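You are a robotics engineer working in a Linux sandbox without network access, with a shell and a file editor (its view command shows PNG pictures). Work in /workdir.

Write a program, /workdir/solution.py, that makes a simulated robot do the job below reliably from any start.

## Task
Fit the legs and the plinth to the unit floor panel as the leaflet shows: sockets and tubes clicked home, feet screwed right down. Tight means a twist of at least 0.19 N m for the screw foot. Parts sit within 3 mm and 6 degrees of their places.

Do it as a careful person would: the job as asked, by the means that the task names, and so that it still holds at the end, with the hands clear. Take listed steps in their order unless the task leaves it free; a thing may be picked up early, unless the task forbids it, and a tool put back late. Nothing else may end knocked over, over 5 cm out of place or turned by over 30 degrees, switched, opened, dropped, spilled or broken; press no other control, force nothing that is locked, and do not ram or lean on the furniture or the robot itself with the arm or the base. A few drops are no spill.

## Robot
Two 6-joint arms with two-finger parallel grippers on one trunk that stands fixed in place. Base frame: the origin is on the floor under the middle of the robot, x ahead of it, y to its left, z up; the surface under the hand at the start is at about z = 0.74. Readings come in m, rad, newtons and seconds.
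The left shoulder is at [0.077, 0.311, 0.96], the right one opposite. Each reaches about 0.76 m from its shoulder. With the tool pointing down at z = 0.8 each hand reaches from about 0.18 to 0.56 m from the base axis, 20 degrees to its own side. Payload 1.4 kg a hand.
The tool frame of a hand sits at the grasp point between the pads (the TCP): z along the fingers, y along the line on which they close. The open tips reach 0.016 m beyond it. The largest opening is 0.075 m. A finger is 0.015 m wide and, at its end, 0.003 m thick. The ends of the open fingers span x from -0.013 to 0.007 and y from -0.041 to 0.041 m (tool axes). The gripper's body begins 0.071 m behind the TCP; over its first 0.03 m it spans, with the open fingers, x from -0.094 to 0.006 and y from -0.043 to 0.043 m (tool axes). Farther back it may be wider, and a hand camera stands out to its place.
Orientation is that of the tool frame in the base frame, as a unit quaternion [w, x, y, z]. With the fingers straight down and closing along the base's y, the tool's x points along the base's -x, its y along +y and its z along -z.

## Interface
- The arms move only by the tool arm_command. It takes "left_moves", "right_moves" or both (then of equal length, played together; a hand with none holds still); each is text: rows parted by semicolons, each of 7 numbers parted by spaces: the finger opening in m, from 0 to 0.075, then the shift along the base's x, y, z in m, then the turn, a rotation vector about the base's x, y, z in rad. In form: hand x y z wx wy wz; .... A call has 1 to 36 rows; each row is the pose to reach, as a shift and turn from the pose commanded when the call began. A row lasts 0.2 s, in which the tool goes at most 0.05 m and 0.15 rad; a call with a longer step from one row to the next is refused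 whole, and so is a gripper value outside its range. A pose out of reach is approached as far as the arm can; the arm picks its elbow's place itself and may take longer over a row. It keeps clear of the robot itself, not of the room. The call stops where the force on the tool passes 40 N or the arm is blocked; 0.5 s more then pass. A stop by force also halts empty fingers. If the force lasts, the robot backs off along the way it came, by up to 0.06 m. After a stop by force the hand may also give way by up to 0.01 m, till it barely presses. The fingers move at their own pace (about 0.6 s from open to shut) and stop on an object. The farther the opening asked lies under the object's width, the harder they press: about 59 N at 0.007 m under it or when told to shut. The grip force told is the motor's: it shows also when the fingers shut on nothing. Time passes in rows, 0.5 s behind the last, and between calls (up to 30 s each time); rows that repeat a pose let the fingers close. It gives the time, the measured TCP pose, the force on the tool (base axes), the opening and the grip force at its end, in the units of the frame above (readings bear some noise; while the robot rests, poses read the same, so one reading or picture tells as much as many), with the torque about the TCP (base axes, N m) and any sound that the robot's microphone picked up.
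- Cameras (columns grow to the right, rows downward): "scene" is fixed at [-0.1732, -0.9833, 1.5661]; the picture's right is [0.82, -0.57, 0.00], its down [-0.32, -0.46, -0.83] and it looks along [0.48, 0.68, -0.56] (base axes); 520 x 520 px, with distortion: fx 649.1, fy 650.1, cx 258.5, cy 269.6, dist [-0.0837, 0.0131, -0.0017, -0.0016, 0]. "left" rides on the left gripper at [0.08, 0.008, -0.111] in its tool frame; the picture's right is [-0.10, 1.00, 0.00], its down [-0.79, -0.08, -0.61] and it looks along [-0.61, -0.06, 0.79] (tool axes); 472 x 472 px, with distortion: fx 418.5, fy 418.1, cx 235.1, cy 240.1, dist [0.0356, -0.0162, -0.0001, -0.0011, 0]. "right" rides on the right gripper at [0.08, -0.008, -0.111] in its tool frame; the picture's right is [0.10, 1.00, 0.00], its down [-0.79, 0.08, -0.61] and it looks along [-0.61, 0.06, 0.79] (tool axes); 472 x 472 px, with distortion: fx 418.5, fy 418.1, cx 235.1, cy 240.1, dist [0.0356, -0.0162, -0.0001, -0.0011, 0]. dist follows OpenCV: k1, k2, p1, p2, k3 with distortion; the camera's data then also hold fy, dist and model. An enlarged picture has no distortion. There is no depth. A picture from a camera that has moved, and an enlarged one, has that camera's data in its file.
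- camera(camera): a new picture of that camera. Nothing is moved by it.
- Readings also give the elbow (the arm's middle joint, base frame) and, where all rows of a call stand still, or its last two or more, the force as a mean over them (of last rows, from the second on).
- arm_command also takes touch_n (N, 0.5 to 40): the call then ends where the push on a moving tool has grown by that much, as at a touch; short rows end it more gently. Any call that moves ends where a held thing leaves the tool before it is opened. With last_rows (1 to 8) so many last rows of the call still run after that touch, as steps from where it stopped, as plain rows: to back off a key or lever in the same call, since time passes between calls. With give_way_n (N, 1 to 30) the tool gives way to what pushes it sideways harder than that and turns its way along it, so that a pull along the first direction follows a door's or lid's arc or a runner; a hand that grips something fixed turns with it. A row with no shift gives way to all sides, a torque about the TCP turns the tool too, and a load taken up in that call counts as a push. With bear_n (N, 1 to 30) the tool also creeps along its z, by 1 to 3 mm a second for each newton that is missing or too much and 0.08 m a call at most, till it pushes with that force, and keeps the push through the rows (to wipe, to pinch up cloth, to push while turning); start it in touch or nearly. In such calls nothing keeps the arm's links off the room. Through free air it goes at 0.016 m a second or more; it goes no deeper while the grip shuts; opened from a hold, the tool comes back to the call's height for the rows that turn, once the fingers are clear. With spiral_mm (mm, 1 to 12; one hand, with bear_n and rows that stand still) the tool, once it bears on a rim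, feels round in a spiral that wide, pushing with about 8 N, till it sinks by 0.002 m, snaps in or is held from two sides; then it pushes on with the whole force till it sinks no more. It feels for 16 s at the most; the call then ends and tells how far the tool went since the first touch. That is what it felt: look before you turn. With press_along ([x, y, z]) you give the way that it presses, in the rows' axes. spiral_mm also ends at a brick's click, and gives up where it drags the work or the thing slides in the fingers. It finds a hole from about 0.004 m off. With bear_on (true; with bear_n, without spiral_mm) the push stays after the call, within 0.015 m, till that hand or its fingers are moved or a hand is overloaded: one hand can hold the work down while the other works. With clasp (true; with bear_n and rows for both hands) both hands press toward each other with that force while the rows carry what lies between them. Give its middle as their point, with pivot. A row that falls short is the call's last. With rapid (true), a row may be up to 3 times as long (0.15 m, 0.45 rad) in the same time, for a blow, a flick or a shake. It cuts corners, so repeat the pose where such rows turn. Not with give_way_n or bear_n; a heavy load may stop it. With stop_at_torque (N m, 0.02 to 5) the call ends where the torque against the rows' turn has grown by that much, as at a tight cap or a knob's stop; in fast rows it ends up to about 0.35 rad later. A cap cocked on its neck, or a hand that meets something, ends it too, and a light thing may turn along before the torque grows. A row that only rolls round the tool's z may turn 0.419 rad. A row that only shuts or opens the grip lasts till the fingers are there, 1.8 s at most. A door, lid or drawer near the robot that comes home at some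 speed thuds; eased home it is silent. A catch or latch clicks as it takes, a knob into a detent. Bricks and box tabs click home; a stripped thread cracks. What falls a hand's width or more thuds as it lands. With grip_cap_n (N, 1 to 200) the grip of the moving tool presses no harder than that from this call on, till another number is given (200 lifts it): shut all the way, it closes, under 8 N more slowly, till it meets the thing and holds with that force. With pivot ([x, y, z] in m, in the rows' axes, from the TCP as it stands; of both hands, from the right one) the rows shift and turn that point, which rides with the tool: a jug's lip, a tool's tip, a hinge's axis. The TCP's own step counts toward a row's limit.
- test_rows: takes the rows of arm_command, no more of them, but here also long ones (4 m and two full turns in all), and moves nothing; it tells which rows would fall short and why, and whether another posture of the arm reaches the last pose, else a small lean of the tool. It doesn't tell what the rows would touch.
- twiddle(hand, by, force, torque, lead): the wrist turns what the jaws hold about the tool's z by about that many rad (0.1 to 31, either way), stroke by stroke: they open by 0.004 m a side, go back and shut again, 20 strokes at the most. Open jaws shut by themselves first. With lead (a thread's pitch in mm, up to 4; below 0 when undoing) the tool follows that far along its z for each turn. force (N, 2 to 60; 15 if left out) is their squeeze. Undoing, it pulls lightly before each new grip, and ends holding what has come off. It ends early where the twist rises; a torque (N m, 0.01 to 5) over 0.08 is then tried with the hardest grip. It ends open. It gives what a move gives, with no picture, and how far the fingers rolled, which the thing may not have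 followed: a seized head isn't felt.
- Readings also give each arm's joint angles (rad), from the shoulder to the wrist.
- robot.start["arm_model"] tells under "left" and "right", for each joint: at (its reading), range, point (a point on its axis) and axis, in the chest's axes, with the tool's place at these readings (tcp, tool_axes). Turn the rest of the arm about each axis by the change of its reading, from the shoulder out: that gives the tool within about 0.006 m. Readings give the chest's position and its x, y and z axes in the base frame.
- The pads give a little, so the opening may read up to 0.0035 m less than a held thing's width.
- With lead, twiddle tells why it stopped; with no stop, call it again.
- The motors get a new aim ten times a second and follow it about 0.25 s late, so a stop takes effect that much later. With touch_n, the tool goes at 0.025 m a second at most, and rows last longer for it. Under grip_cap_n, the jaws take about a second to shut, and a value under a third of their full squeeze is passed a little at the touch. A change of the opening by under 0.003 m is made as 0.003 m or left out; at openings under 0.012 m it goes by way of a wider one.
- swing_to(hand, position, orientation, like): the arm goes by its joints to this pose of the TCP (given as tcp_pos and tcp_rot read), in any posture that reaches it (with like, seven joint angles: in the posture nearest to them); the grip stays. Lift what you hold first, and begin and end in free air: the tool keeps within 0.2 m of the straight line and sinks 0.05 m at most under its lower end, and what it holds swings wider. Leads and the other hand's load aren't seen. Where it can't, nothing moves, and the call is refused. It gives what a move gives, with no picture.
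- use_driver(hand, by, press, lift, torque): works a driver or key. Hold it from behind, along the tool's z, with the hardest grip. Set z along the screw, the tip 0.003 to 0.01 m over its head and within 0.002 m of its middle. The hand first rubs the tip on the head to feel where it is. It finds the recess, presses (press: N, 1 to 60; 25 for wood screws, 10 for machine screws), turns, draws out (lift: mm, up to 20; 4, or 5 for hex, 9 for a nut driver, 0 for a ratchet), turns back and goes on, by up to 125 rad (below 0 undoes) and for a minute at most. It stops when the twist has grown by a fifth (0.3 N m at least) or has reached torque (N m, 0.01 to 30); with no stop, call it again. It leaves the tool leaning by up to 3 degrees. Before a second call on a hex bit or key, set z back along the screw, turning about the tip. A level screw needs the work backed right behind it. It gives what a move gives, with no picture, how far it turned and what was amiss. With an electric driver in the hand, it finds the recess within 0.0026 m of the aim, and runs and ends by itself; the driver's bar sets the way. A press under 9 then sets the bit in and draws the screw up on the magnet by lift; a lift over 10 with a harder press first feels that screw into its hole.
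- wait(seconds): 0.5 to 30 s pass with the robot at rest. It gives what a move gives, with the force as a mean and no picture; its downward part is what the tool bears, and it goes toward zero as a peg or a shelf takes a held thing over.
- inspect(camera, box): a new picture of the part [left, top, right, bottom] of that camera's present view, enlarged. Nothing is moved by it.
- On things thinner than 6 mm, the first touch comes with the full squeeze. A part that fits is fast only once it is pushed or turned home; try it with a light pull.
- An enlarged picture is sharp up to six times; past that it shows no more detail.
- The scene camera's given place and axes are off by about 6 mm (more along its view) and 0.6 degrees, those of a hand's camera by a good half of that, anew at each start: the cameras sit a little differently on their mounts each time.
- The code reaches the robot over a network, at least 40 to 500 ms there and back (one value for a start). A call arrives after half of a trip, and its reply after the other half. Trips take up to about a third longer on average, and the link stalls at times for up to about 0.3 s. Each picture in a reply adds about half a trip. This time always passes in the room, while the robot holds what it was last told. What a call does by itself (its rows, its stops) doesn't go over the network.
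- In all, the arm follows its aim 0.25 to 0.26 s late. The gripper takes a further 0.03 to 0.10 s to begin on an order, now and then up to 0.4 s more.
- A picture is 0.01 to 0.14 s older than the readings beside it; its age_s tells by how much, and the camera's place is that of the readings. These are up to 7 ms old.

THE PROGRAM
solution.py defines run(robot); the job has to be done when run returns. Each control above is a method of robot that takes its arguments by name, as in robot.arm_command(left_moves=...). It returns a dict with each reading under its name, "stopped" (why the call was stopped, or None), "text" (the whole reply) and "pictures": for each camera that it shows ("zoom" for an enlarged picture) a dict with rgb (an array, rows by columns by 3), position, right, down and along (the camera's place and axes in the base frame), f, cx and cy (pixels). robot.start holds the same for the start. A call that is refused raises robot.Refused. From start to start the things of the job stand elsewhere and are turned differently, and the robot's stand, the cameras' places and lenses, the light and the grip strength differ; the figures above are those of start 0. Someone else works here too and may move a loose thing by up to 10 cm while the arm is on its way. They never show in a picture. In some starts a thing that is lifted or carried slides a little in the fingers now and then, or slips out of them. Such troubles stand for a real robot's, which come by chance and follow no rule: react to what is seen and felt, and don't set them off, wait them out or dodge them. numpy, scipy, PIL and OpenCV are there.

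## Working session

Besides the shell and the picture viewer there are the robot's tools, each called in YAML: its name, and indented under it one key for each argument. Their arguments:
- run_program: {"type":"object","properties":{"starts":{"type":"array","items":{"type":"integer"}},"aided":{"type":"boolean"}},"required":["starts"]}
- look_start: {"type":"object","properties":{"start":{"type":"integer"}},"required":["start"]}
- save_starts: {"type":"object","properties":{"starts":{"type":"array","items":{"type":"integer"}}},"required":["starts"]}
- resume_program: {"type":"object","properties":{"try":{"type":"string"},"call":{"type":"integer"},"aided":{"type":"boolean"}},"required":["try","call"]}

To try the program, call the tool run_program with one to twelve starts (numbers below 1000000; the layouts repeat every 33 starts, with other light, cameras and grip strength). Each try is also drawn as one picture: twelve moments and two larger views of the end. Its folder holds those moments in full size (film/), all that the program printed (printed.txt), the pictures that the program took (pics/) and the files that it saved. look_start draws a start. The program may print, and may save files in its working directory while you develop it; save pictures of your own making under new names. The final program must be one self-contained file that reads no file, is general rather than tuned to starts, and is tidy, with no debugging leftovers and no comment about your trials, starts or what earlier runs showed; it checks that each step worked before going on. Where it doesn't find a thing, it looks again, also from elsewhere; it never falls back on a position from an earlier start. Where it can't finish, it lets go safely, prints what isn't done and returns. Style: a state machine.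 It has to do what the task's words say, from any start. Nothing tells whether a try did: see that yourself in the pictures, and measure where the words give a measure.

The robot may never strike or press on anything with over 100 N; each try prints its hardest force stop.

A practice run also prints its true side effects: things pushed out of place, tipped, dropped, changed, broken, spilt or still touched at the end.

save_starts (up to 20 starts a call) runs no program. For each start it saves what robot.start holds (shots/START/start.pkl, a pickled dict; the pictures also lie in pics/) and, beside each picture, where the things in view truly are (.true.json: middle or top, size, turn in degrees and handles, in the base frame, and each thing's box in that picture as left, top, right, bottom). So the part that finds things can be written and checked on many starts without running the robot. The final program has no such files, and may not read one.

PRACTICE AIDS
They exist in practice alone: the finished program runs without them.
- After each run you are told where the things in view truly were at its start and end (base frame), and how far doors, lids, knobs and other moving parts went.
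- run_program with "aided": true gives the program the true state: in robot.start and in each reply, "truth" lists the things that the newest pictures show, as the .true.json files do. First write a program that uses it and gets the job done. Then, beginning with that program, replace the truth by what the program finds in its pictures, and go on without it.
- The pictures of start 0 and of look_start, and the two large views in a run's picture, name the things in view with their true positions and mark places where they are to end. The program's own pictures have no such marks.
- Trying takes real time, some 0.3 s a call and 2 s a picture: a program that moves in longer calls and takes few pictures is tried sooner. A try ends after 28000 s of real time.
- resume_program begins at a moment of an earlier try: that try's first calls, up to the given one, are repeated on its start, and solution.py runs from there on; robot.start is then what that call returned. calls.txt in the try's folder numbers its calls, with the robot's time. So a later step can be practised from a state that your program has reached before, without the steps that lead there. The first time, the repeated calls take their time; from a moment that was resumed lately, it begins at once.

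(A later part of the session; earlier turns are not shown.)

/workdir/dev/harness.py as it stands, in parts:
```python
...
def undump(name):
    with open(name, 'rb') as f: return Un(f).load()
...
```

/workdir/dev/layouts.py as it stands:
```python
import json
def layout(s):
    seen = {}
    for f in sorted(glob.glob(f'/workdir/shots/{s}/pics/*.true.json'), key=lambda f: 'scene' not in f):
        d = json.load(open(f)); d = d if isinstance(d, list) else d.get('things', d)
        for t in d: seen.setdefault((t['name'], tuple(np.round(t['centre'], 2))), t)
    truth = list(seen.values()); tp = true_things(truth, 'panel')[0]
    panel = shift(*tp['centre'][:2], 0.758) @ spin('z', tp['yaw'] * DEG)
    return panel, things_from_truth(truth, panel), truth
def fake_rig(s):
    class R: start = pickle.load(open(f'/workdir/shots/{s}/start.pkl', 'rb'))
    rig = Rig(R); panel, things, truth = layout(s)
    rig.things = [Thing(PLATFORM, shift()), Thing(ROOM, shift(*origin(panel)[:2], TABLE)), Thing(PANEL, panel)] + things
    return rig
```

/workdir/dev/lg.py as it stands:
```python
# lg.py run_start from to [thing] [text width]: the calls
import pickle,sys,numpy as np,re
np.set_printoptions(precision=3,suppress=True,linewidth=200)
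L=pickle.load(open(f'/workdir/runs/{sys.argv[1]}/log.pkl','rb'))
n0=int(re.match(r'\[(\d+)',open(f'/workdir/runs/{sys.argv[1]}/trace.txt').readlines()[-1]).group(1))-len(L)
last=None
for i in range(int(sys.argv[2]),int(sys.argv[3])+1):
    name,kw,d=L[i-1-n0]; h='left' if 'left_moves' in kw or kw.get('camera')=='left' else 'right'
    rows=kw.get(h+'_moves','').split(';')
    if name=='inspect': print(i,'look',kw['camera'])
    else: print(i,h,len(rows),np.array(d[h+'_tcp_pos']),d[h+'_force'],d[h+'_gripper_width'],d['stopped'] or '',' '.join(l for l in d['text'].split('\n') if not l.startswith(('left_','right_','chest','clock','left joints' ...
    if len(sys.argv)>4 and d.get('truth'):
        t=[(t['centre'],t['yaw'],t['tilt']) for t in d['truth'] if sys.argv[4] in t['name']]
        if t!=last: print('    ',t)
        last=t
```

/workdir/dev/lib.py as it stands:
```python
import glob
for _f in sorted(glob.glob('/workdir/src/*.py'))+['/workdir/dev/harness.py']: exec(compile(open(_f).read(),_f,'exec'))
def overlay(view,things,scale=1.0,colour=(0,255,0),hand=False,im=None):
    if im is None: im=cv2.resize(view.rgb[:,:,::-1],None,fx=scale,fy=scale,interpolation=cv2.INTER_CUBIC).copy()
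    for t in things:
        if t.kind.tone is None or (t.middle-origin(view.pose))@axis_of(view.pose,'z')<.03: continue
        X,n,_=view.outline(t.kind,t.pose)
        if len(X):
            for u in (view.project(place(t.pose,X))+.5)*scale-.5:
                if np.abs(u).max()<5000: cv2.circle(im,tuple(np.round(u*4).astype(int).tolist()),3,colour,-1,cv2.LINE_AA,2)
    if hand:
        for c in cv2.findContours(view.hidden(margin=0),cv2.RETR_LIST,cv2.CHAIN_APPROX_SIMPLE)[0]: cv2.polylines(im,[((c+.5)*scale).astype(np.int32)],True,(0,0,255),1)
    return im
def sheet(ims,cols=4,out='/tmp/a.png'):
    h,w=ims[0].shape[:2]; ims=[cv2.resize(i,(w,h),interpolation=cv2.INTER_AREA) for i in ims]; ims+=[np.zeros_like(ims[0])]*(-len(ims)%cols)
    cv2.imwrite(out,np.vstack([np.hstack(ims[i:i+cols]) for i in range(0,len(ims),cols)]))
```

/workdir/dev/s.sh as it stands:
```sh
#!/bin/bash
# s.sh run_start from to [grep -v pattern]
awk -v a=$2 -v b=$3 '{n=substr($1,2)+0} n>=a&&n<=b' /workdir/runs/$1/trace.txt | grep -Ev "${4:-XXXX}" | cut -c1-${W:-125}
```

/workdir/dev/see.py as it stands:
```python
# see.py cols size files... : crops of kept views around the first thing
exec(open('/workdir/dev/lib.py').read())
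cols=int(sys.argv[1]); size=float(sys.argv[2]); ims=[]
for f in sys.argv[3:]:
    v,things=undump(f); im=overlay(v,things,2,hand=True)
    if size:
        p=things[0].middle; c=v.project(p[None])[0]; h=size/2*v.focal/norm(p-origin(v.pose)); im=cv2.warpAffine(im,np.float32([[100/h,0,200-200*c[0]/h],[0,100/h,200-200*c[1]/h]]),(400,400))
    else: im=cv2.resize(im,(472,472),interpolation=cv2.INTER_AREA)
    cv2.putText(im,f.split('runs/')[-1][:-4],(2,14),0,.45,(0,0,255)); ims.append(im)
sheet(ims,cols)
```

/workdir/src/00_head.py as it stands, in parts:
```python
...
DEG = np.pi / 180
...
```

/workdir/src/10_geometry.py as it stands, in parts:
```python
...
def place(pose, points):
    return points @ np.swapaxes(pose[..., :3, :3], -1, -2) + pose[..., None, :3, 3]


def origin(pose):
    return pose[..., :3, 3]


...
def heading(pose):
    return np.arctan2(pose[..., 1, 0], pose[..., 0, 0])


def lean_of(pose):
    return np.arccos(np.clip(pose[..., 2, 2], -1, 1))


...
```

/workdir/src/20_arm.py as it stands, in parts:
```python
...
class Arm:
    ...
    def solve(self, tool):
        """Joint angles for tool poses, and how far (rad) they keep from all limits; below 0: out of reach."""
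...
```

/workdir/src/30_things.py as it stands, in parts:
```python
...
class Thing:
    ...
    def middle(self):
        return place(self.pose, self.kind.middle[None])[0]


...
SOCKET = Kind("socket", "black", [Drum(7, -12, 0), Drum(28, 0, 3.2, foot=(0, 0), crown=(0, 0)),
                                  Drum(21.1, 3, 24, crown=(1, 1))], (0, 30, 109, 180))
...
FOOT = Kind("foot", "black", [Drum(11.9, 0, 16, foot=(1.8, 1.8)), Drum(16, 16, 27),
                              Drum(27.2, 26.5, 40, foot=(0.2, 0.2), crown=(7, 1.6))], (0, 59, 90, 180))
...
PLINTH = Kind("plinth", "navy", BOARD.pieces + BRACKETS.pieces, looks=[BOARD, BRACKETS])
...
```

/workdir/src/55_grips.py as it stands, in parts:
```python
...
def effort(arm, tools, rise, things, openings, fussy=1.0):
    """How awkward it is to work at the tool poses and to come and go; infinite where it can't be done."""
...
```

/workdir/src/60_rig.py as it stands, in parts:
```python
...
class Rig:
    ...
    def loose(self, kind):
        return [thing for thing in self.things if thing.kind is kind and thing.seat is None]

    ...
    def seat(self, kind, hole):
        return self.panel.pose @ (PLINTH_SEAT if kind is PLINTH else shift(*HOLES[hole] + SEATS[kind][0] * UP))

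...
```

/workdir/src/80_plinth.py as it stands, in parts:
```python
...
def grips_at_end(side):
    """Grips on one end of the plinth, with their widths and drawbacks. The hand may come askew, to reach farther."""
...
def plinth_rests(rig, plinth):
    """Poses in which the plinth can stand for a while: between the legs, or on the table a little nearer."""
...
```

```bash
cd /workdir; dev/s.sh 031_start15 860 880 'find_panel|ends' | cut -c1-150; python3 dev/lg.py 031_start15 868 877 'navy' 100 | cut -c1-150; dev/s.sh 031_start11 1125 1168 'find_panel|ends' | cut -c1-190;  dev/s.sh 031_start6 800 845 'find_panel|ends' | cut -c1-190
```

```text
[860 1875s]   leg 1 [-2.1  1.6  0. ] 97 0.8800 clip -0.6000 36 [36, 33, 36, 14, 12, 12, 11]
[862 1879s]   relocate plinth [  1.  -6.  -5. -19.  -8. -17.] 192 0.9000
[862 1879s] CARRY ['right h0.112 t80 m55', 'left h0.113 t76 m45'] False 9.8000
[865 1898s]   relocate plinth [-2.  1.  1.  7.  3.  5.] 39 0.9100
[867 1904s]   relocate plinth [ 1.  4.  1. 16. 13. 12.] 65 0.9200
[874 1920s]   ! arm_command stopped in row 1 (left hand): the held thing left the tool; the commanded pose is now the measure
[874 1920s]   shut [(0.0, 0.0415, array([  3.,  -1.,  -3.,  -8.,   0., -26.])), (0.0, 0.0344, array([ 4.,  5., -2., 16., -3.,
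[877 1926s] SETBACK take_plinth the plinth was missed
868 right 10 [ 0.771 -0.23   0.848] [-13.5, 0.1, 3.1] 0.064  
     [([0.758, -0.09, 0.8], -86.0, 0)]
869 right 3 [ 0.771 -0.23   0.846] [-13.5, 0.9, 3.0] 0.064  
870 right 3 [ 0.769 -0.229  0.842] [9.3, -0.9, -1.0] 0.064  
871 right 3 [ 0.77  -0.228  0.842] [5.1, -0.7, -2.0] 0.064  
872 left 10 [0.757 0.059 0.854] [-12.8, 3.7, 2.6] 0.0566  
     [([0.759, -0.09, 0.8], -86.0, 1)]
873 left 3 [0.756 0.059 0.849] [-5.4, 1.8, 1.9] 0.0566  
     [([0.76, -0.09, 0.8], -86.0, 1)]
874 left 1 [0.758 0.062 0.846] [0.2, -0.2, -0.1] 0.0 stopped in row 1 (left hand): the held thing left the tool; the commanded pose is now the measure
     [([0.806, -0.087, 0.792], -90.0, 48)]
875 left 1 [0.758 0.062 0.845] [5.7, -1.3, -0.5] 0.0487  
876 right 8 [ 0.749 -0.252  0.843] [11.8, 0.2, -3.5] 0.0555  
877 left 7 [0.743 0.084 0.88 ] [14.3, -4.8, -2.4] 0.0487  
[1125 2678s]   leg 0 [-0.8  0.8  0. ] 46 0.4700 clip 6.8000 7 [1, 2, 7, 4, 0, 1, 0]
[1125 2678s]   pin 0 left [-3.7 -1.3 -0. ] [-0.2 -0.3  0.3] 64 0.5600
[1132 2692s]   leg 0 [-0.9 -1.1  0. ] 49 0.6100 clip 2.8000 12 [12, 3, 10, 3, 4, 3, 0]
[1132 2692s]   pin 0 right [-2.8 -0.7 -0. ] [-0.2  0.1  0.2] 34 0.5000
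[1134 2697s]   leg 1 [-0.5 -2.9  0. ] 50 0.5100 clip 3.7000 15 [15, 10, 18, 6, 8, 4, 13]
[1134 2697s]   pin 1 right [-2.7  0.3 -0. ] [-0.4 -0.1  0.6] 82 0.8000
[1135 2697s]   TRUE short navy plinth [-2.9 -0.6 -0. ] yaw 0 tilt 0 panel [0.406, -0.155] -99.0000
[1135 2697s]   STRAIGHT right [0.   0.01 0.11] 15 0
[1138 2709s]   relocate plinth [ 1.  3. -2.  3.  1. 18.] 96 0.7700
[1141 2717s]   shut [(0.0159, 0.016, array([ 1.,  1., -1.,  7.,  3.,  6.]))]
[1143 2722s]   leg 0 [-2.2  4.9  0. ] 58 0.7800 clip -0.2000 7 [7, 7, 7, 7, 10, 10, 11]
[1143 2722s]   pin 0 left [-3.6 -2.4  0. ] [-0.  -0.   0.1] 32 0.4300
[1145 2725s]   leg 0 [-2.1  4.8  0. ] 57 0.7900 clip -0.2000 7 [7, 7, 8, 7, 10, 9, 10]
[1145 2725s]   pin 0 left [-2.8 -1.9  0. ] [-0.  0.  0.] 27 0.3500
[1147 2728s]   leg 0 [-2.1  4.8  0. ] 56 0.7800 clip 9.5000 11 [6, 7, 11, 7, 10, 9, 9]
[1147 2728s]   pin 0 left [-3.2 -2.1  0. ] [-0.   0.   0.1] 32 0.4100
[1149 2730s]   leg 0 [-2.1  4.8  0. ] 57 0.7900 clip -0.2000 7 [7, 6, 8, 7, 10, 7, 8]
[1149 2730s]   pin 0 left [-3.9 -2.7  0. ] [ 0.  -0.   0.1] 32 0.4200
[1151 2734s]   leg 0 [-2.1  4.9  0. ] 59 0.8200 clip 0.1000 6 [6, 6, 10, 7, 10, 9, 9]
[1151 2734s]   pin 0 left [-4.1 -2.9 -0. ] [ 0.  -0.1  0.1] 34 0.4500
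[1153 2737s]   leg 0 [-2.2  4.9  0. ] 57 0.7800 clip -0.2000 6 [6, 6, 6, 6, 10, 8, 8]
[1153 2737s]   pin 0 left [-4.1 -2.9 -0. ] [ 0.  -0.1  0.1] 34 0.4400
[1155 2740s]   leg 0 [-2.2  4.8  0. ] 55 0.7400 clip 0.2000 7 [7, 7, 9, 8, 9, 9, 11]
[1155 2740s]   pin 0 left [-3.1 -3.3  0. ] [ 0.  -0.1  0.1] 29 0.3800
[1157 2743s]   leg 0 [-2.2  4.8  0. ] 57 0.7900 clip 9.8000 12 [7, 8, 12, 8, 11, 10, 8]
[1157 2743s]   pin 0 left [-3.1 -3.3  0. ] [ 0.  -0.1  0.1] 30 0.3900
[1164 2758s]   leg 0 [-1.7 -1.   0. ] 57 0.7900 clip 2.6000 17 [17, 1, 17, 5, 3, 3, 3]
[1164 2758s]   pin 0 right [-5.7 -0.7  0. ] [-0.3  0.   0.4] 27 0.3600
[1166 2762s]   leg 1 [-0.2 -2.6  0. ] 65 0.6400 clip 0.8000 19 [19, 21, 20, 1, 5, 1, 12]
[1166 2762s]   pin 1 right [-1.1  1.5  0. ] [-0.1 -0.2  1.6] 80 0.7100
[1167 2762s]   TRUE short navy plinth [-0.9 -0.3 -0. ] yaw 1 tilt 0 panel [0.406, -0.155] -99.0000
[1167 2762s] SETBACK check_plinth the plinth's pins are not in the eyes
[803 1493s]   leg 0 [-3.4  1.6  0. ] 57 0.7200 clip -1.4000 18 [18, 11, 10, 12, 11, 12, 10]
[803 1493s]   pin 0 left [ 1.2 -1.9  0. ] [ 0.2 -0.1  0.2] 72 0.5800
[806 1502s]   leg 1 [-3.7  0.6  0. ] 64 0.7900 clip -3.6000 20 [20, 22, 10, 9, 10, 9, 9]
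[806 1502s]   pin 1 right [2.7 0.1 0. ] [-0.4 -0.1  0.4] 52 0.6400
[807 1502s]   TRUE short navy plinth [ 2.4 -1.3 -0. ] yaw 0 tilt 0 panel [0.461, 0.021] -91.0000
[807 1502s]   STRAIGHT right [0.15 0.01 0.07] 44 5
[810 1512s]   relocate plinth [  1.   5.  -1.  -7.  -3. -15.] 124 0.7300
[814 1519s]   shut [(0.0174, 0.0179, array([-3., -0., -3., -3., 12., -2.]))]
[816 1524s]   leg 0 [-3.4  1.   0. ] 65 0.7800 clip -0.4000 17 [17, 9, 8, 10, 8, 11, 9]
[816 1524s]   pin 0 left [ 1.4 -0.4 -0. ] [ 0.1 -0.  -0.2] 40 0.3600
[818 1526s]   leg 0 [-3.5  1.   0. ] 66 0.8000 clip -0.5000 14 [14, 10, 9, 9, 8, 10, 8]
[818 1526s]   pin 0 left [ 1.3 -0.4 -0. ] [ 0.1  0.  -0.2] 39 0.3600
[820 1527s]   leg 0 [-3.4  1.   0. ] 67 0.8100 clip 0.1000 13 [13, 8, 9, 11, 8, 11, 8]
[820 1527s]   pin 0 left [ 1.4 -0.  -0. ] [ 0.2  0.  -0.2] 39 0.3500
[822 1529s]   leg 0 [-3.4  1.   0. ] 64 0.7700 clip -0.2000 13 [13, 9, 9, 11, 9, 13, 7]
[822 1529s]   pin 0 left [ 1.4  1.3 -0. ] [ 0.1  0.2 -0.3] 43 0.3700
[824 1530s]   leg 0 [-3.4  1.   0. ] 68 0.8200 clip -1.0000 19 [19, 14, 10, 12, 9, 11, 8]
[824 1530s]   pin 0 left [1.4 1.5 0. ] [ 0.1  0.2 -0.3] 43 0.3800
[826 1532s]   leg 0 [-3.5  1.   0. ] 67 0.8100 clip -0.5000 14 [14, 11, 10, 10, 11, 11, 8]
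[826 1532s]   pin 0 left [1.4 1.5 0. ] [ 0.1  0.2 -0.3] 44 0.3800
[828 1533s]   leg 0 [-3.4  1.   0. ] 65 0.7800 clip -0.3000 15 [15, 8, 10, 10, 8, 11, 9]
[828 1533s]   pin 0 left [ 0.9  1.9 -0. ] [ 0.1  0.2 -0.3] 42 0.3800
[830 1535s]   leg 0 [-3.5  1.   0. ] 67 0.8100 clip -0.4000 15 [15, 9, 10, 10, 10, 12, 8]
[830 1535s]   pin 0 left [0.9 2.  0. ] [ 0.1  0.2 -0.3] 42 0.3800
[837 1546s]   leg 0 [-2.6  1.5  0. ] 64 0.9100 clip -0.1000 17 [17, 10, 12, 11, 9, 10, 9]
[837 1546s]   pin 0 left [0.3 0.8 0. ] [ 0.1 -0.2 -0.3] 32 0.3800
[840 1555s]   leg 1 [-4.4  1.1  0. ] 63 0.7000 clip -3.3000 28 [28, 27, 18, 10, 13, 12, 12]
[840 1555s]   pin 1 right [ 1.1 -0.2 -0. ] [-0.3  0.   0.1] 70 0.6600
[841 1555s]   TRUE short navy plinth [ 1.3 -0.3 -0. ] yaw 0 tilt 0 panel [0.461, 0.021] -91.0000
[842 1560s] END [] 1 setbacks
[842 1560s] cpu 66.2816
```

```bash
cd /workdir; R=runs/031_start; python3 dev/see.py 3 0 ${R}11/v_1164_pin0.pkl ${R}11/v_1166_pin1.pkl ${R}11/v_1143_pin0.pkl ${R}6/v_0816_pin0.pkl ${R}15/v_0865_relocate.pkl ${R}15/v_0867_relocate.pkl
```

```text
(no output)
```

View /tmp/a.png

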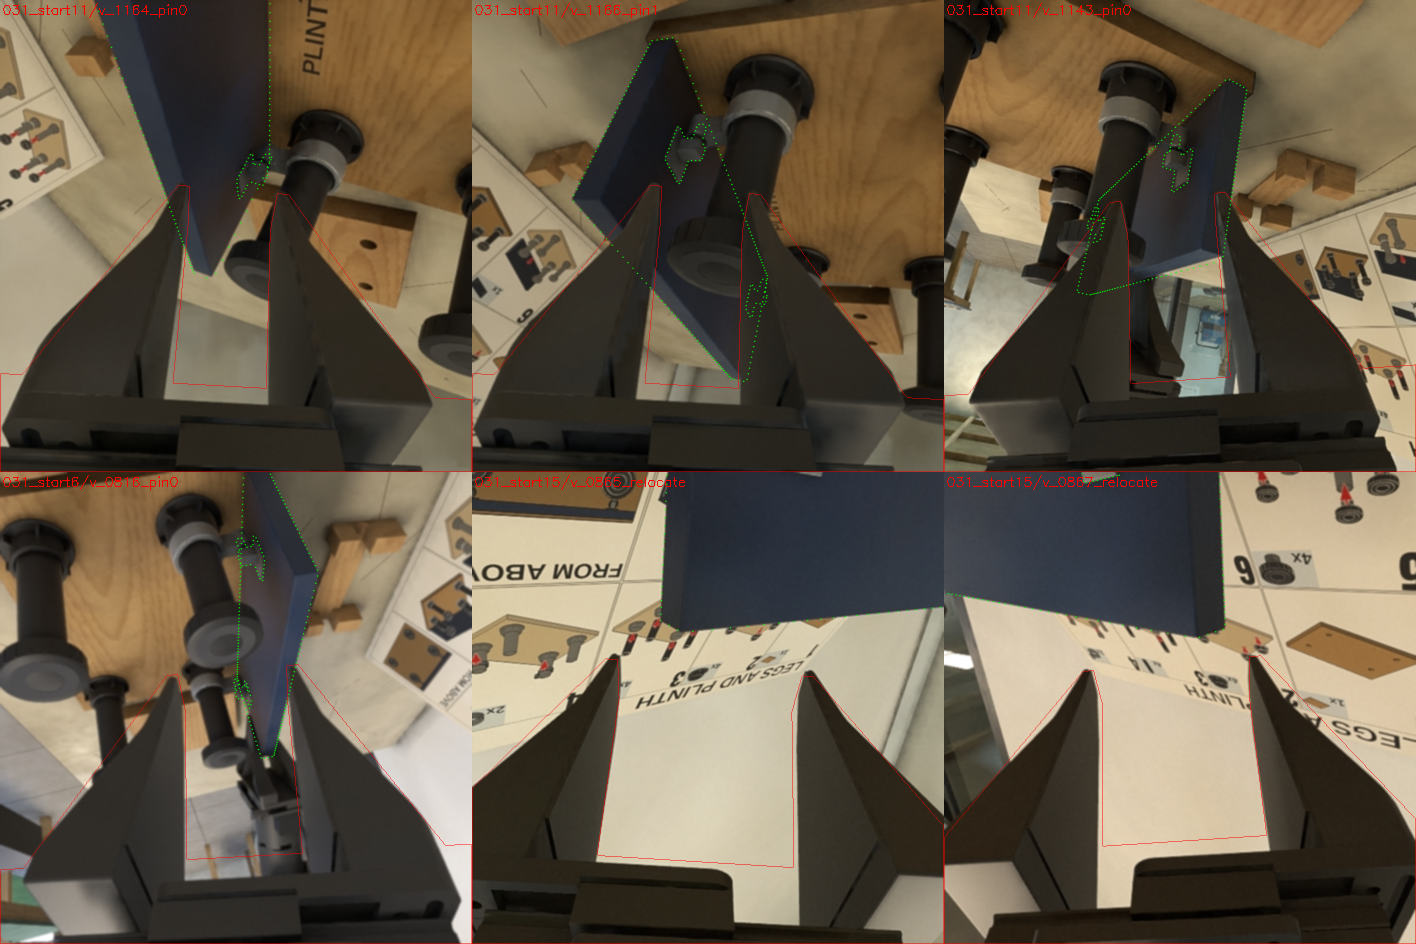

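```bash
cd /workdir; grep -h -A4 CARRY runs/030_start0/trace.txt runs/031_start{6,11}/trace.txt | grep -E 'CARRY|shut' | cut -c1-200; grep -hE 'carried|peck [01] ' runs/030_start0/trace.txt runs/031_start{6,11}/trace.txt | cut -c1-190; cat dev/q.py; python3 - <<'E'
exec(open('/workdir/dev/lib.py').read()); exec(open('/workdir/dev/layouts.py').read())
for s in range(33):
    panel,things,truth=layout(s); p=[t for t in things if t.kind is PLINTH][0]; st=[t for t in truth if t['name'] not in('leg socket','leg tube','screw foot','plinth clip','short navy plinth','leg parts holder') and 'panel' not in t['name'] and 'leaf' not in t['name']]
    print(s,origin(panel)[:2].round(2),round(heading(panel)/DEG),'plinth',p.middle.round(3),round(heading(p.pose)/DEG),end=' | ' if s%2==0 else '\n')
E
```

```text
[903 1840s] CARRY ['right h0.099 t75 m30', 'left h0.100 t70 m30'] True 6.1000
[955 1943s] CARRY ['right h0.099 t75 m30', 'left h0.100 t70 m30'] True 6.2000
[969 1973s]   shut [(0.0265, np.float64(0.0272), array([  1.,  -1.,  10.,  -2., -20.,   6.])), (0.0266, np.float64(0.0272), array([-1.,  1., -4., -1.,  4., -0.]))]
[760 1401s] CARRY ['right h0.067 t64 m10', 'left h0.113 t76 m25'] True 2.4000
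[773 1428s]   shut [(0.021, 0.0197, array([-0.,  0., -2., -5., -5.,  5.])), (0.0232, 0.0253, array([  2.,   1.,   1.,   5., -14.,  -2.]))]
[1075 2562s] CARRY ['right h0.076 t68 m30', 'left h0.113 t76 m10'] True 2.9000
[1086 2592s]   shut [(0.0264, 0.0272, array([ 1.,  1., -1., -3., -6., 12.])), (0.0183, 0.0197, array([-1.,  0., -3.,  0., 10.,  1.]))]
[971 1979s]   carried [(0.0237, array([ 6.7, -2.4, -4.5])), (0.0253, array([-12.4,   2.2,  -1.7]))] [ -6.9   1.8 -13.3  -5.   27.5  -9. ]
[976 1985s]   peck 0 [0. 0.] [[0.6, -2.2, -8.8], [-6.6, -1.9, -7.4]] [ True  True] [array([ 0.1, -2.4,  1.3]), array([ 5.4,  2.7, -0.4])]
[775 1433s]   carried [(0.0207, array([ 8.2, -1.9, -4. ])), (0.0227, array([ 7.5,  1.7, -4.5]))] [-2.5 -0.5 -5.1  6.3 -7.  11.6]
[780 1438s]   peck 0 [0. 0.] [[-0.2, -0.3, -11.4], [-1.7, -1.3, -13.1]] [ True  True] [array([-7.3, -2. ,  1.3]), array([-4.7,  1.2,  1.1])]
[1088 2599s]   carried [(0.0255, array([ 5.1, -5.4, -4.4])), (0.0183, array([ 6.6,  0. , -4.6]))] [-1.2  2.5 -5.8 -8.5 -0.7 -6.2]
[1093 2607s]   peck 0 [0. 0.] [[-0.0, 0.7, -8.9], [0.3, 0.1, -9.7]] [ True  True] [array([-5.2,  0.6,  1.1]), array([-2.5,  2.8,  2.8])]
exec(open('/workdir/dev/lib.py').read()); exec(open('/workdir/dev/layouts.py').read())
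def desc(c):
    return ' | '.join(f"{a.name} h{g[2,3]:.3f} t{lean_of(g@spin('x',np.pi))/DEG:.0f} m{np.degrees(np.arcsin(abs(g[0,1]))):.0f}" for a,g in c.grips.items())+f' cost {c.cost:.1f} z{c.way[0,2,3]:.2f}'
for s in (map(int,sys.argv[1:]) if sys.argv[1:] else range(33)):
    rig=fake_rig(s); rig.panel=[t for t in rig.things if t.kind is PANEL][0]
    pl=rig.loose(PLINTH)[0]; t0=time.time()
    rig.things=[t for t in rig.things if t.kind not in SEATS]+[Thing(k,rig.seat(k,h)) for k,h in STEPS[:-1]]
    if s==15: rig.things.append(Thing(Kind("holder","wood",[Piece((-46,46),(-75,75),(-22,10))]),shift(0.686,-0.1,0.762)))
    try:
        c=plan_carry(rig,pl); o=desc(c)
        if not c.final: pl.pose=c.goal; o+=f' REST {origin(inverse(rig.panel.pose)@c.goal).round(2)} => '+desc(plan_carry(rig,pl))
    except Setback: o='FAIL'
    print(s,o,f'{time.time()-t0:.1f}s')
0 [ 0.5  -0.02] -88 plinth [ 0.702 -0.009  0.805] -85 | 1 [ 0.5 -0.1] -92 plinth [ 0.678 -0.009  0.805] -81
2 [0.5  0.05] -90 plinth [0.692 0.115 0.805] -89 | 3 [ 0.42 -0.1 ] -93 plinth [ 0.652 -0.041  0.805] -69
4 [0.5  0.04] -90 plinth [0.664 0.025 0.805] -90 | 5 [ 0.4  -0.15] -90 plinth [ 0.584 -0.165  0.805] -86
6 [0.46 0.02] -90 plinth [0.663 0.012 0.805] -97 | 7 [0.44 0.  ] -90 plinth [ 0.641 -0.009  0.805] -95
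8 [ 0.5 -0.1] -89 plinth [ 0.663 -0.1    0.805] -90 | 9 [ 0.46 -0.14] -89 plinth [ 0.635 -0.132  0.805] -99
10 [ 0.41 -0.04] -92 plinth [ 0.654 -0.02   0.805] -106 | 11 [ 0.41 -0.16] -91 plinth [ 0.646 -0.17   0.805] -90
12 [ 0.46 -0.04] -6 plinth [ 0.672 -0.074  0.805] -89 | 13 [ 0.44 -0.1 ] -90 plinth [ 0.648 -0.098  0.805] -80
14 [0.44 0.2 ] -90 plinth [0.645 0.139 0.805] -96 | 15 [ 0.5 -0.1] -90 plinth [ 0.758 -0.09   0.8  ] -86
16 [ 0.44 -0.05] -90 plinth [ 0.636 -0.085  0.805] -106 | 17 [ 0.45 -0.07] -88 plinth [ 0.619 -0.135  0.805] -90
18 [ 0.4  -0.15] -90 plinth [ 0.587 -0.127  0.805] -81 | 19 [ 0.55 -0.05] -90 plinth [ 0.711 -0.035  0.805] -85
20 [0.41 0.12] -92 plinth [0.618 0.07  0.805] -94 | 21 [ 0.42 -0.01] -87 plinth [0.658 0.005 0.805] -78
22 [ 0.43 -0.04] -92 plinth [ 0.662 -0.029  0.805] -82 | 23 [ 0.47 -0.15] -87 plinth [ 0.65  -0.144  0.805] -88
24 [0.4  0.05] -90 plinth [0.652 0.123 0.8  ] -90 | 25 [ 0.44 -0.1 ] -90 plinth [ 0.634 -0.15   0.805] -73
26 [0.43 0.06] -90 plinth [0.63  0.159 0.805] -107 | 27 [0.46 0.06] -2 plinth [0.66  0.064 0.805] -90
28 [ 0.42 -0.11] -96 plinth [ 0.628 -0.083  0.805] -102 | 29 [ 0.49 -0.05] -97 plinth [ 0.681 -0.009  0.805] -96
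30 [ 0.4  -0.16] -93 plinth [ 0.573 -0.119  0.805] -83 | 31 [ 0.55 -0.11] -90 plinth [ 0.738 -0.044  0.805] -84
32 [0.48 0.05] -86 plinth [ 0.696 -0.012  0.805] -98 | 
```

```bash
cd /workdir; (timeout 560 python3 dev/q.py 0 1 2 3 4 5 6 7 8 9 10 11 12 13 14 15 16 > /tmp/q1.txt 2>&1 &  timeout 560 python3 dev/q.py 17 18 19 20 21 22 23 24 25 26 27 28 29 30 31 32 > /tmp/q2.txt 2>&1; wait); cat /tmp/q1.txt /tmp/q2.txt | sed 's/right/R/g; s/left/L/g; s/h0\./h/g; s/cost/c/g'
```

```text
0 R h111 t84 m30 | L h112 t80 m15 c 3.1 z0.80 1.7s
1 R h113 t76 m30 | L h085 t72 m10 c 3.1 z0.80 2.5s
2 R h111 t84 m20 | L h098 t76 m25 c 3.1 z0.80 1.6s
3 R h111 t84 m40 | L h071 t52 m5 c 4.5 z0.80 2.8s
4 R h098 t76 m15 | L h115 t72 m20 c 2.3 z0.80 1.9s
5 R h070 t56 m25 | L h069 t60 m5 c 2.2 z0.80 2.8s
6 R h067 t64 m10 | L h112 t80 m25 c 2.5 z0.80 2.6s
7 R h069 t60 m10 | L h115 t72 m20 c 2.1 z0.80 2.5s
8 R h076 t68 m25 | L h111 t84 m10 c 2.6 z0.80 1.6s
9 R h070 t56 m15 | L h111 t84 m20 c 2.2 z0.80 1.9s
10 R h073 t48 m5 | L h111 t84 m30 c 2.9 z0.80 2.9s
11 R h085 t72 m25 | L h111 t84 m10 c 2.8 z0.80 1.9s
12 R h100 t72 m30 | L h113 t76 m20 c 3.0 z0.91 REST [-0.03  0.05  0.  ] => L h109 t30 m0 c 4.5 z0.91 43.9s
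13 R h098 t76 m30 | L h069 t60 m10 c 3.1 z0.80 2.5s
14 R h098 t76 m5 | L h085 t72 m30 c 3.0 z0.80 2.3s
15 R h112 t80 m50 | L h111 t84 m35 c 7.7 z0.80 REST [-0.07  0.25 -0.02] => R h111 t84 m40 | L h112 t80 m30 c 6.5 z0.80 9.3s
16 R h076 t40 m10 | L h111 t84 m30 c 2.6 z0.80 1.4s
17 R h069 t60 m20 | L h085 t72 m10 c 2.2 z0.80 2.9s
18 R h070 t56 m25 | L h071 t52 m5 c 2.4 z0.80 3.0s
19 R h113 t76 m35 | L h111 t84 m15 c 3.6 z0.80 1.2s
20 R h069 t60 m10 | L h067 t64 m20 c 2.1 z0.80 2.9s
21 R h112 t80 m30 | L h090 t56 m10 c 2.7 z0.80 2.7s
22 R h112 t80 m25 | L h087 t64 m10 c 2.5 z0.80 2.7s
23 R h067 t64 m30 | L h111 t84 m10 c 2.7 z0.80 2.1s
24 R h098 t76 m15 | L h076 t68 m25 c 2.5 z0.80 2.4s
25 R h112 t80 m40 | L h090 t56 m5 c 5.1 z0.80 2.3s
26 R h071 t52 m5 | L h112 t80 m40 c 5.3 z0.80 2.2s
27 R h112 t80 m15 | L h115 t72 m25 c 2.6 z0.91 REST [-0.03  0.05  0.  ] => L h111 t15 m0 c 4.3 z0.91 44.0s
28 R h076 t40 m10 | L h112 t80 m20 c 2.1 z0.80 2.7s
29 R h100 t72 m15 | L h111 t84 m25 c 2.6 z0.80 1.8s
30 R h073 t48 m20 | L h071 t52 m5 c 1.9 z0.80 2.9s
31 R h111 t84 m40 | L h111 t84 m20 c 6.7 z0.80 1.0s
32 R h085 t72 m15 | L h111 t84 m30 c 3.2 z0.80 2.1s
```

```bash
cd /workdir; cat > dev/t4.py <<'E'
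exec(open('/workdir/dev/lib.py').read())
import collections
D=collections.defaultdict(list)
for f in sorted(glob.glob('runs/031*/v_*_relocate.pkl')):
    v,(t,)=undump(f)
    if t.kind is PLINTH: continue
    low=place(t.pose,t.kind.corners)[:,2].min()
    floors=np.array([0.74,0.758,0.762,0.75,0.746]) if t.kind in (SOCKET,FOOT) else np.array([0.74,0.758])
    if t.kind in (SOCKET,FOOT) and lean_of(t.pose)<0.1 and abs(low-0.74)>0.005: continue
    e=low-floors[np.argmin(abs(low-floors))]
    D[t.kind.name,round(lean_of(t.pose)/DEG/30)*30].append(e*1e3)
for k,x in D.items(): print(k,len(x),np.round(np.mean(x),1),np.round(np.std(x),1),np.round(np.percentile(x,[0,100]),1))
E
python3 dev/t4.py; grep -h "down \[" runs/031*/trace.txt | awk -F'[][]' '{split($4,a," "); printf "%s ", a[3]}'; echo; python3 - <<'E'
exec(open('/workdir/dev/lib.py').read())
job,n=undump('runs/031_start31/ck_1206_recover.pkl'); rig=job.rig; pl=rig.loose(PLINTH)[0]
print([(t.kind.name,t.middle.round(3).tolist(),(t.kind.pieces[0].half*2).round(3).tolist()) for t in rig.things if not t.seat and t.kind.tone], lean_of(pl.pose)/DEG)
things=[t for t in rig.things if t.kind is not PLINTH]
for arm,side in zip(rig.arms,(1,-1)):
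    poses,spans,costs=grips_at_end(side); sk=np.round(np.sqrt(costs/5)/DEG)
    for name,pose in (('start',pl.pose),('seat',rig.seat(PLINTH,0))):
        e=effort(arm,pose@poses,0.0,things+[Thing(PLINTH,pose)],spans+0.014,0); print(arm.name,name,sorted(set(sk[np.isfinite(e)])), 'reach only',sorted(set(sk[arm.solve(pose@poses)[1]>0.03])))
print(len(plinth_rests(rig,pl)))
E
```

```text
('tube', 0) 33 -0.4 1.3 [-2.1  4.7]
('tube', 90) 31 -2.6 2.3 [-6.8  2.6]
('clip', 0) 26 -0.2 1.5 [-3.7  3.1]
('foot', 0) 32 0.2 1.8 [-2.7  2.8]
('socket', 0) 10 -1.7 1.1 [-3.5 -0. ]
('foot', 60) 9 1.1 1.2 [-0.3  2.9]
('socket', 30) 3 -1.0 2.5 [-3.   2.4]
-1.6 -2.9 -0.9 -1.8 -1.5 -2.9 -3. -0.2 -0.3 -0.2 0.6 0.9 3.5 0.7 -0.7 -0.9 -0.5 -1.6 0. -1.5 0.9 -0.1 -1.9 -1.4 1.1 -2. 7.2 1.7 3.3 3.2 1.8 -0.8 0.9 -1.6 -2.5 -0.4 -2.3 -1.2 19.3 -1.3 -0. -1.2 1.2 -1.1 -1.7 -0.9 2.3 -2.1 -0.5 0.8 1.5 9.5 -1.8 -2.4 
[('panel', [0.566, -0.115, 0.749], [0.3, 0.23, 0.018]), ('stand', [0.888, -0.227, 0.757], [0.052, 0.04, 0.033]), ('stand', [0.742, -0.061, 0.757], [0.152, 0.06, 0.033]), ('holder', [0.603, 0.131, 0.751], [0.16, 0.16, 0.022]), ('holder', [0.57, -0.375, 0.751], [0.16, 0.16, 0.022]), ('plinth', [0.754, -0.061, 0.803], [0.3, 0.016, 0.12])] 0.6997623918763675
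right start [np.float64(50.0), np.float64(55.0)] reach only [np.float64(45.0), np.float64(50.0), np.float64(55.0)]
right seat [np.float64(15.0), np.float64(20.0), np.float64(25.0), np.float64(30.0), np.float64(35.0), np.float64(40.0)] reach only [np.float64(15.0), np.float64(20.0), np.float64(25.0), np.float64(30.0), np.float64(35.0), np.float64(40.0), np.float64(45.0), np.float64(50.0), np.float64(55.0)]
left start [np.float64(30.0), np.float64(35.0), np.float64(40.0), np.float64(45.0), np.float64(50.0), np.float64(55.0)] reach only [np.float64(30.0), np.float64(35.0), np.float64(40.0), np.float64(45.0), np.float64(50.0), np.float64(55.0)]
left seat [np.float64(15.0), np.float64(20.0), np.float64(25.0), np.float64(30.0), np.float64(35.0), np.float64(40.0)] reach only [np.float64(15.0), np.float64(20.0), np.float64(25.0), np.float64(30.0), np.float64(35.0), np.float64(40.0), np.float64(45.0), np.float64(50.0), np.float64(55.0)]
12
```

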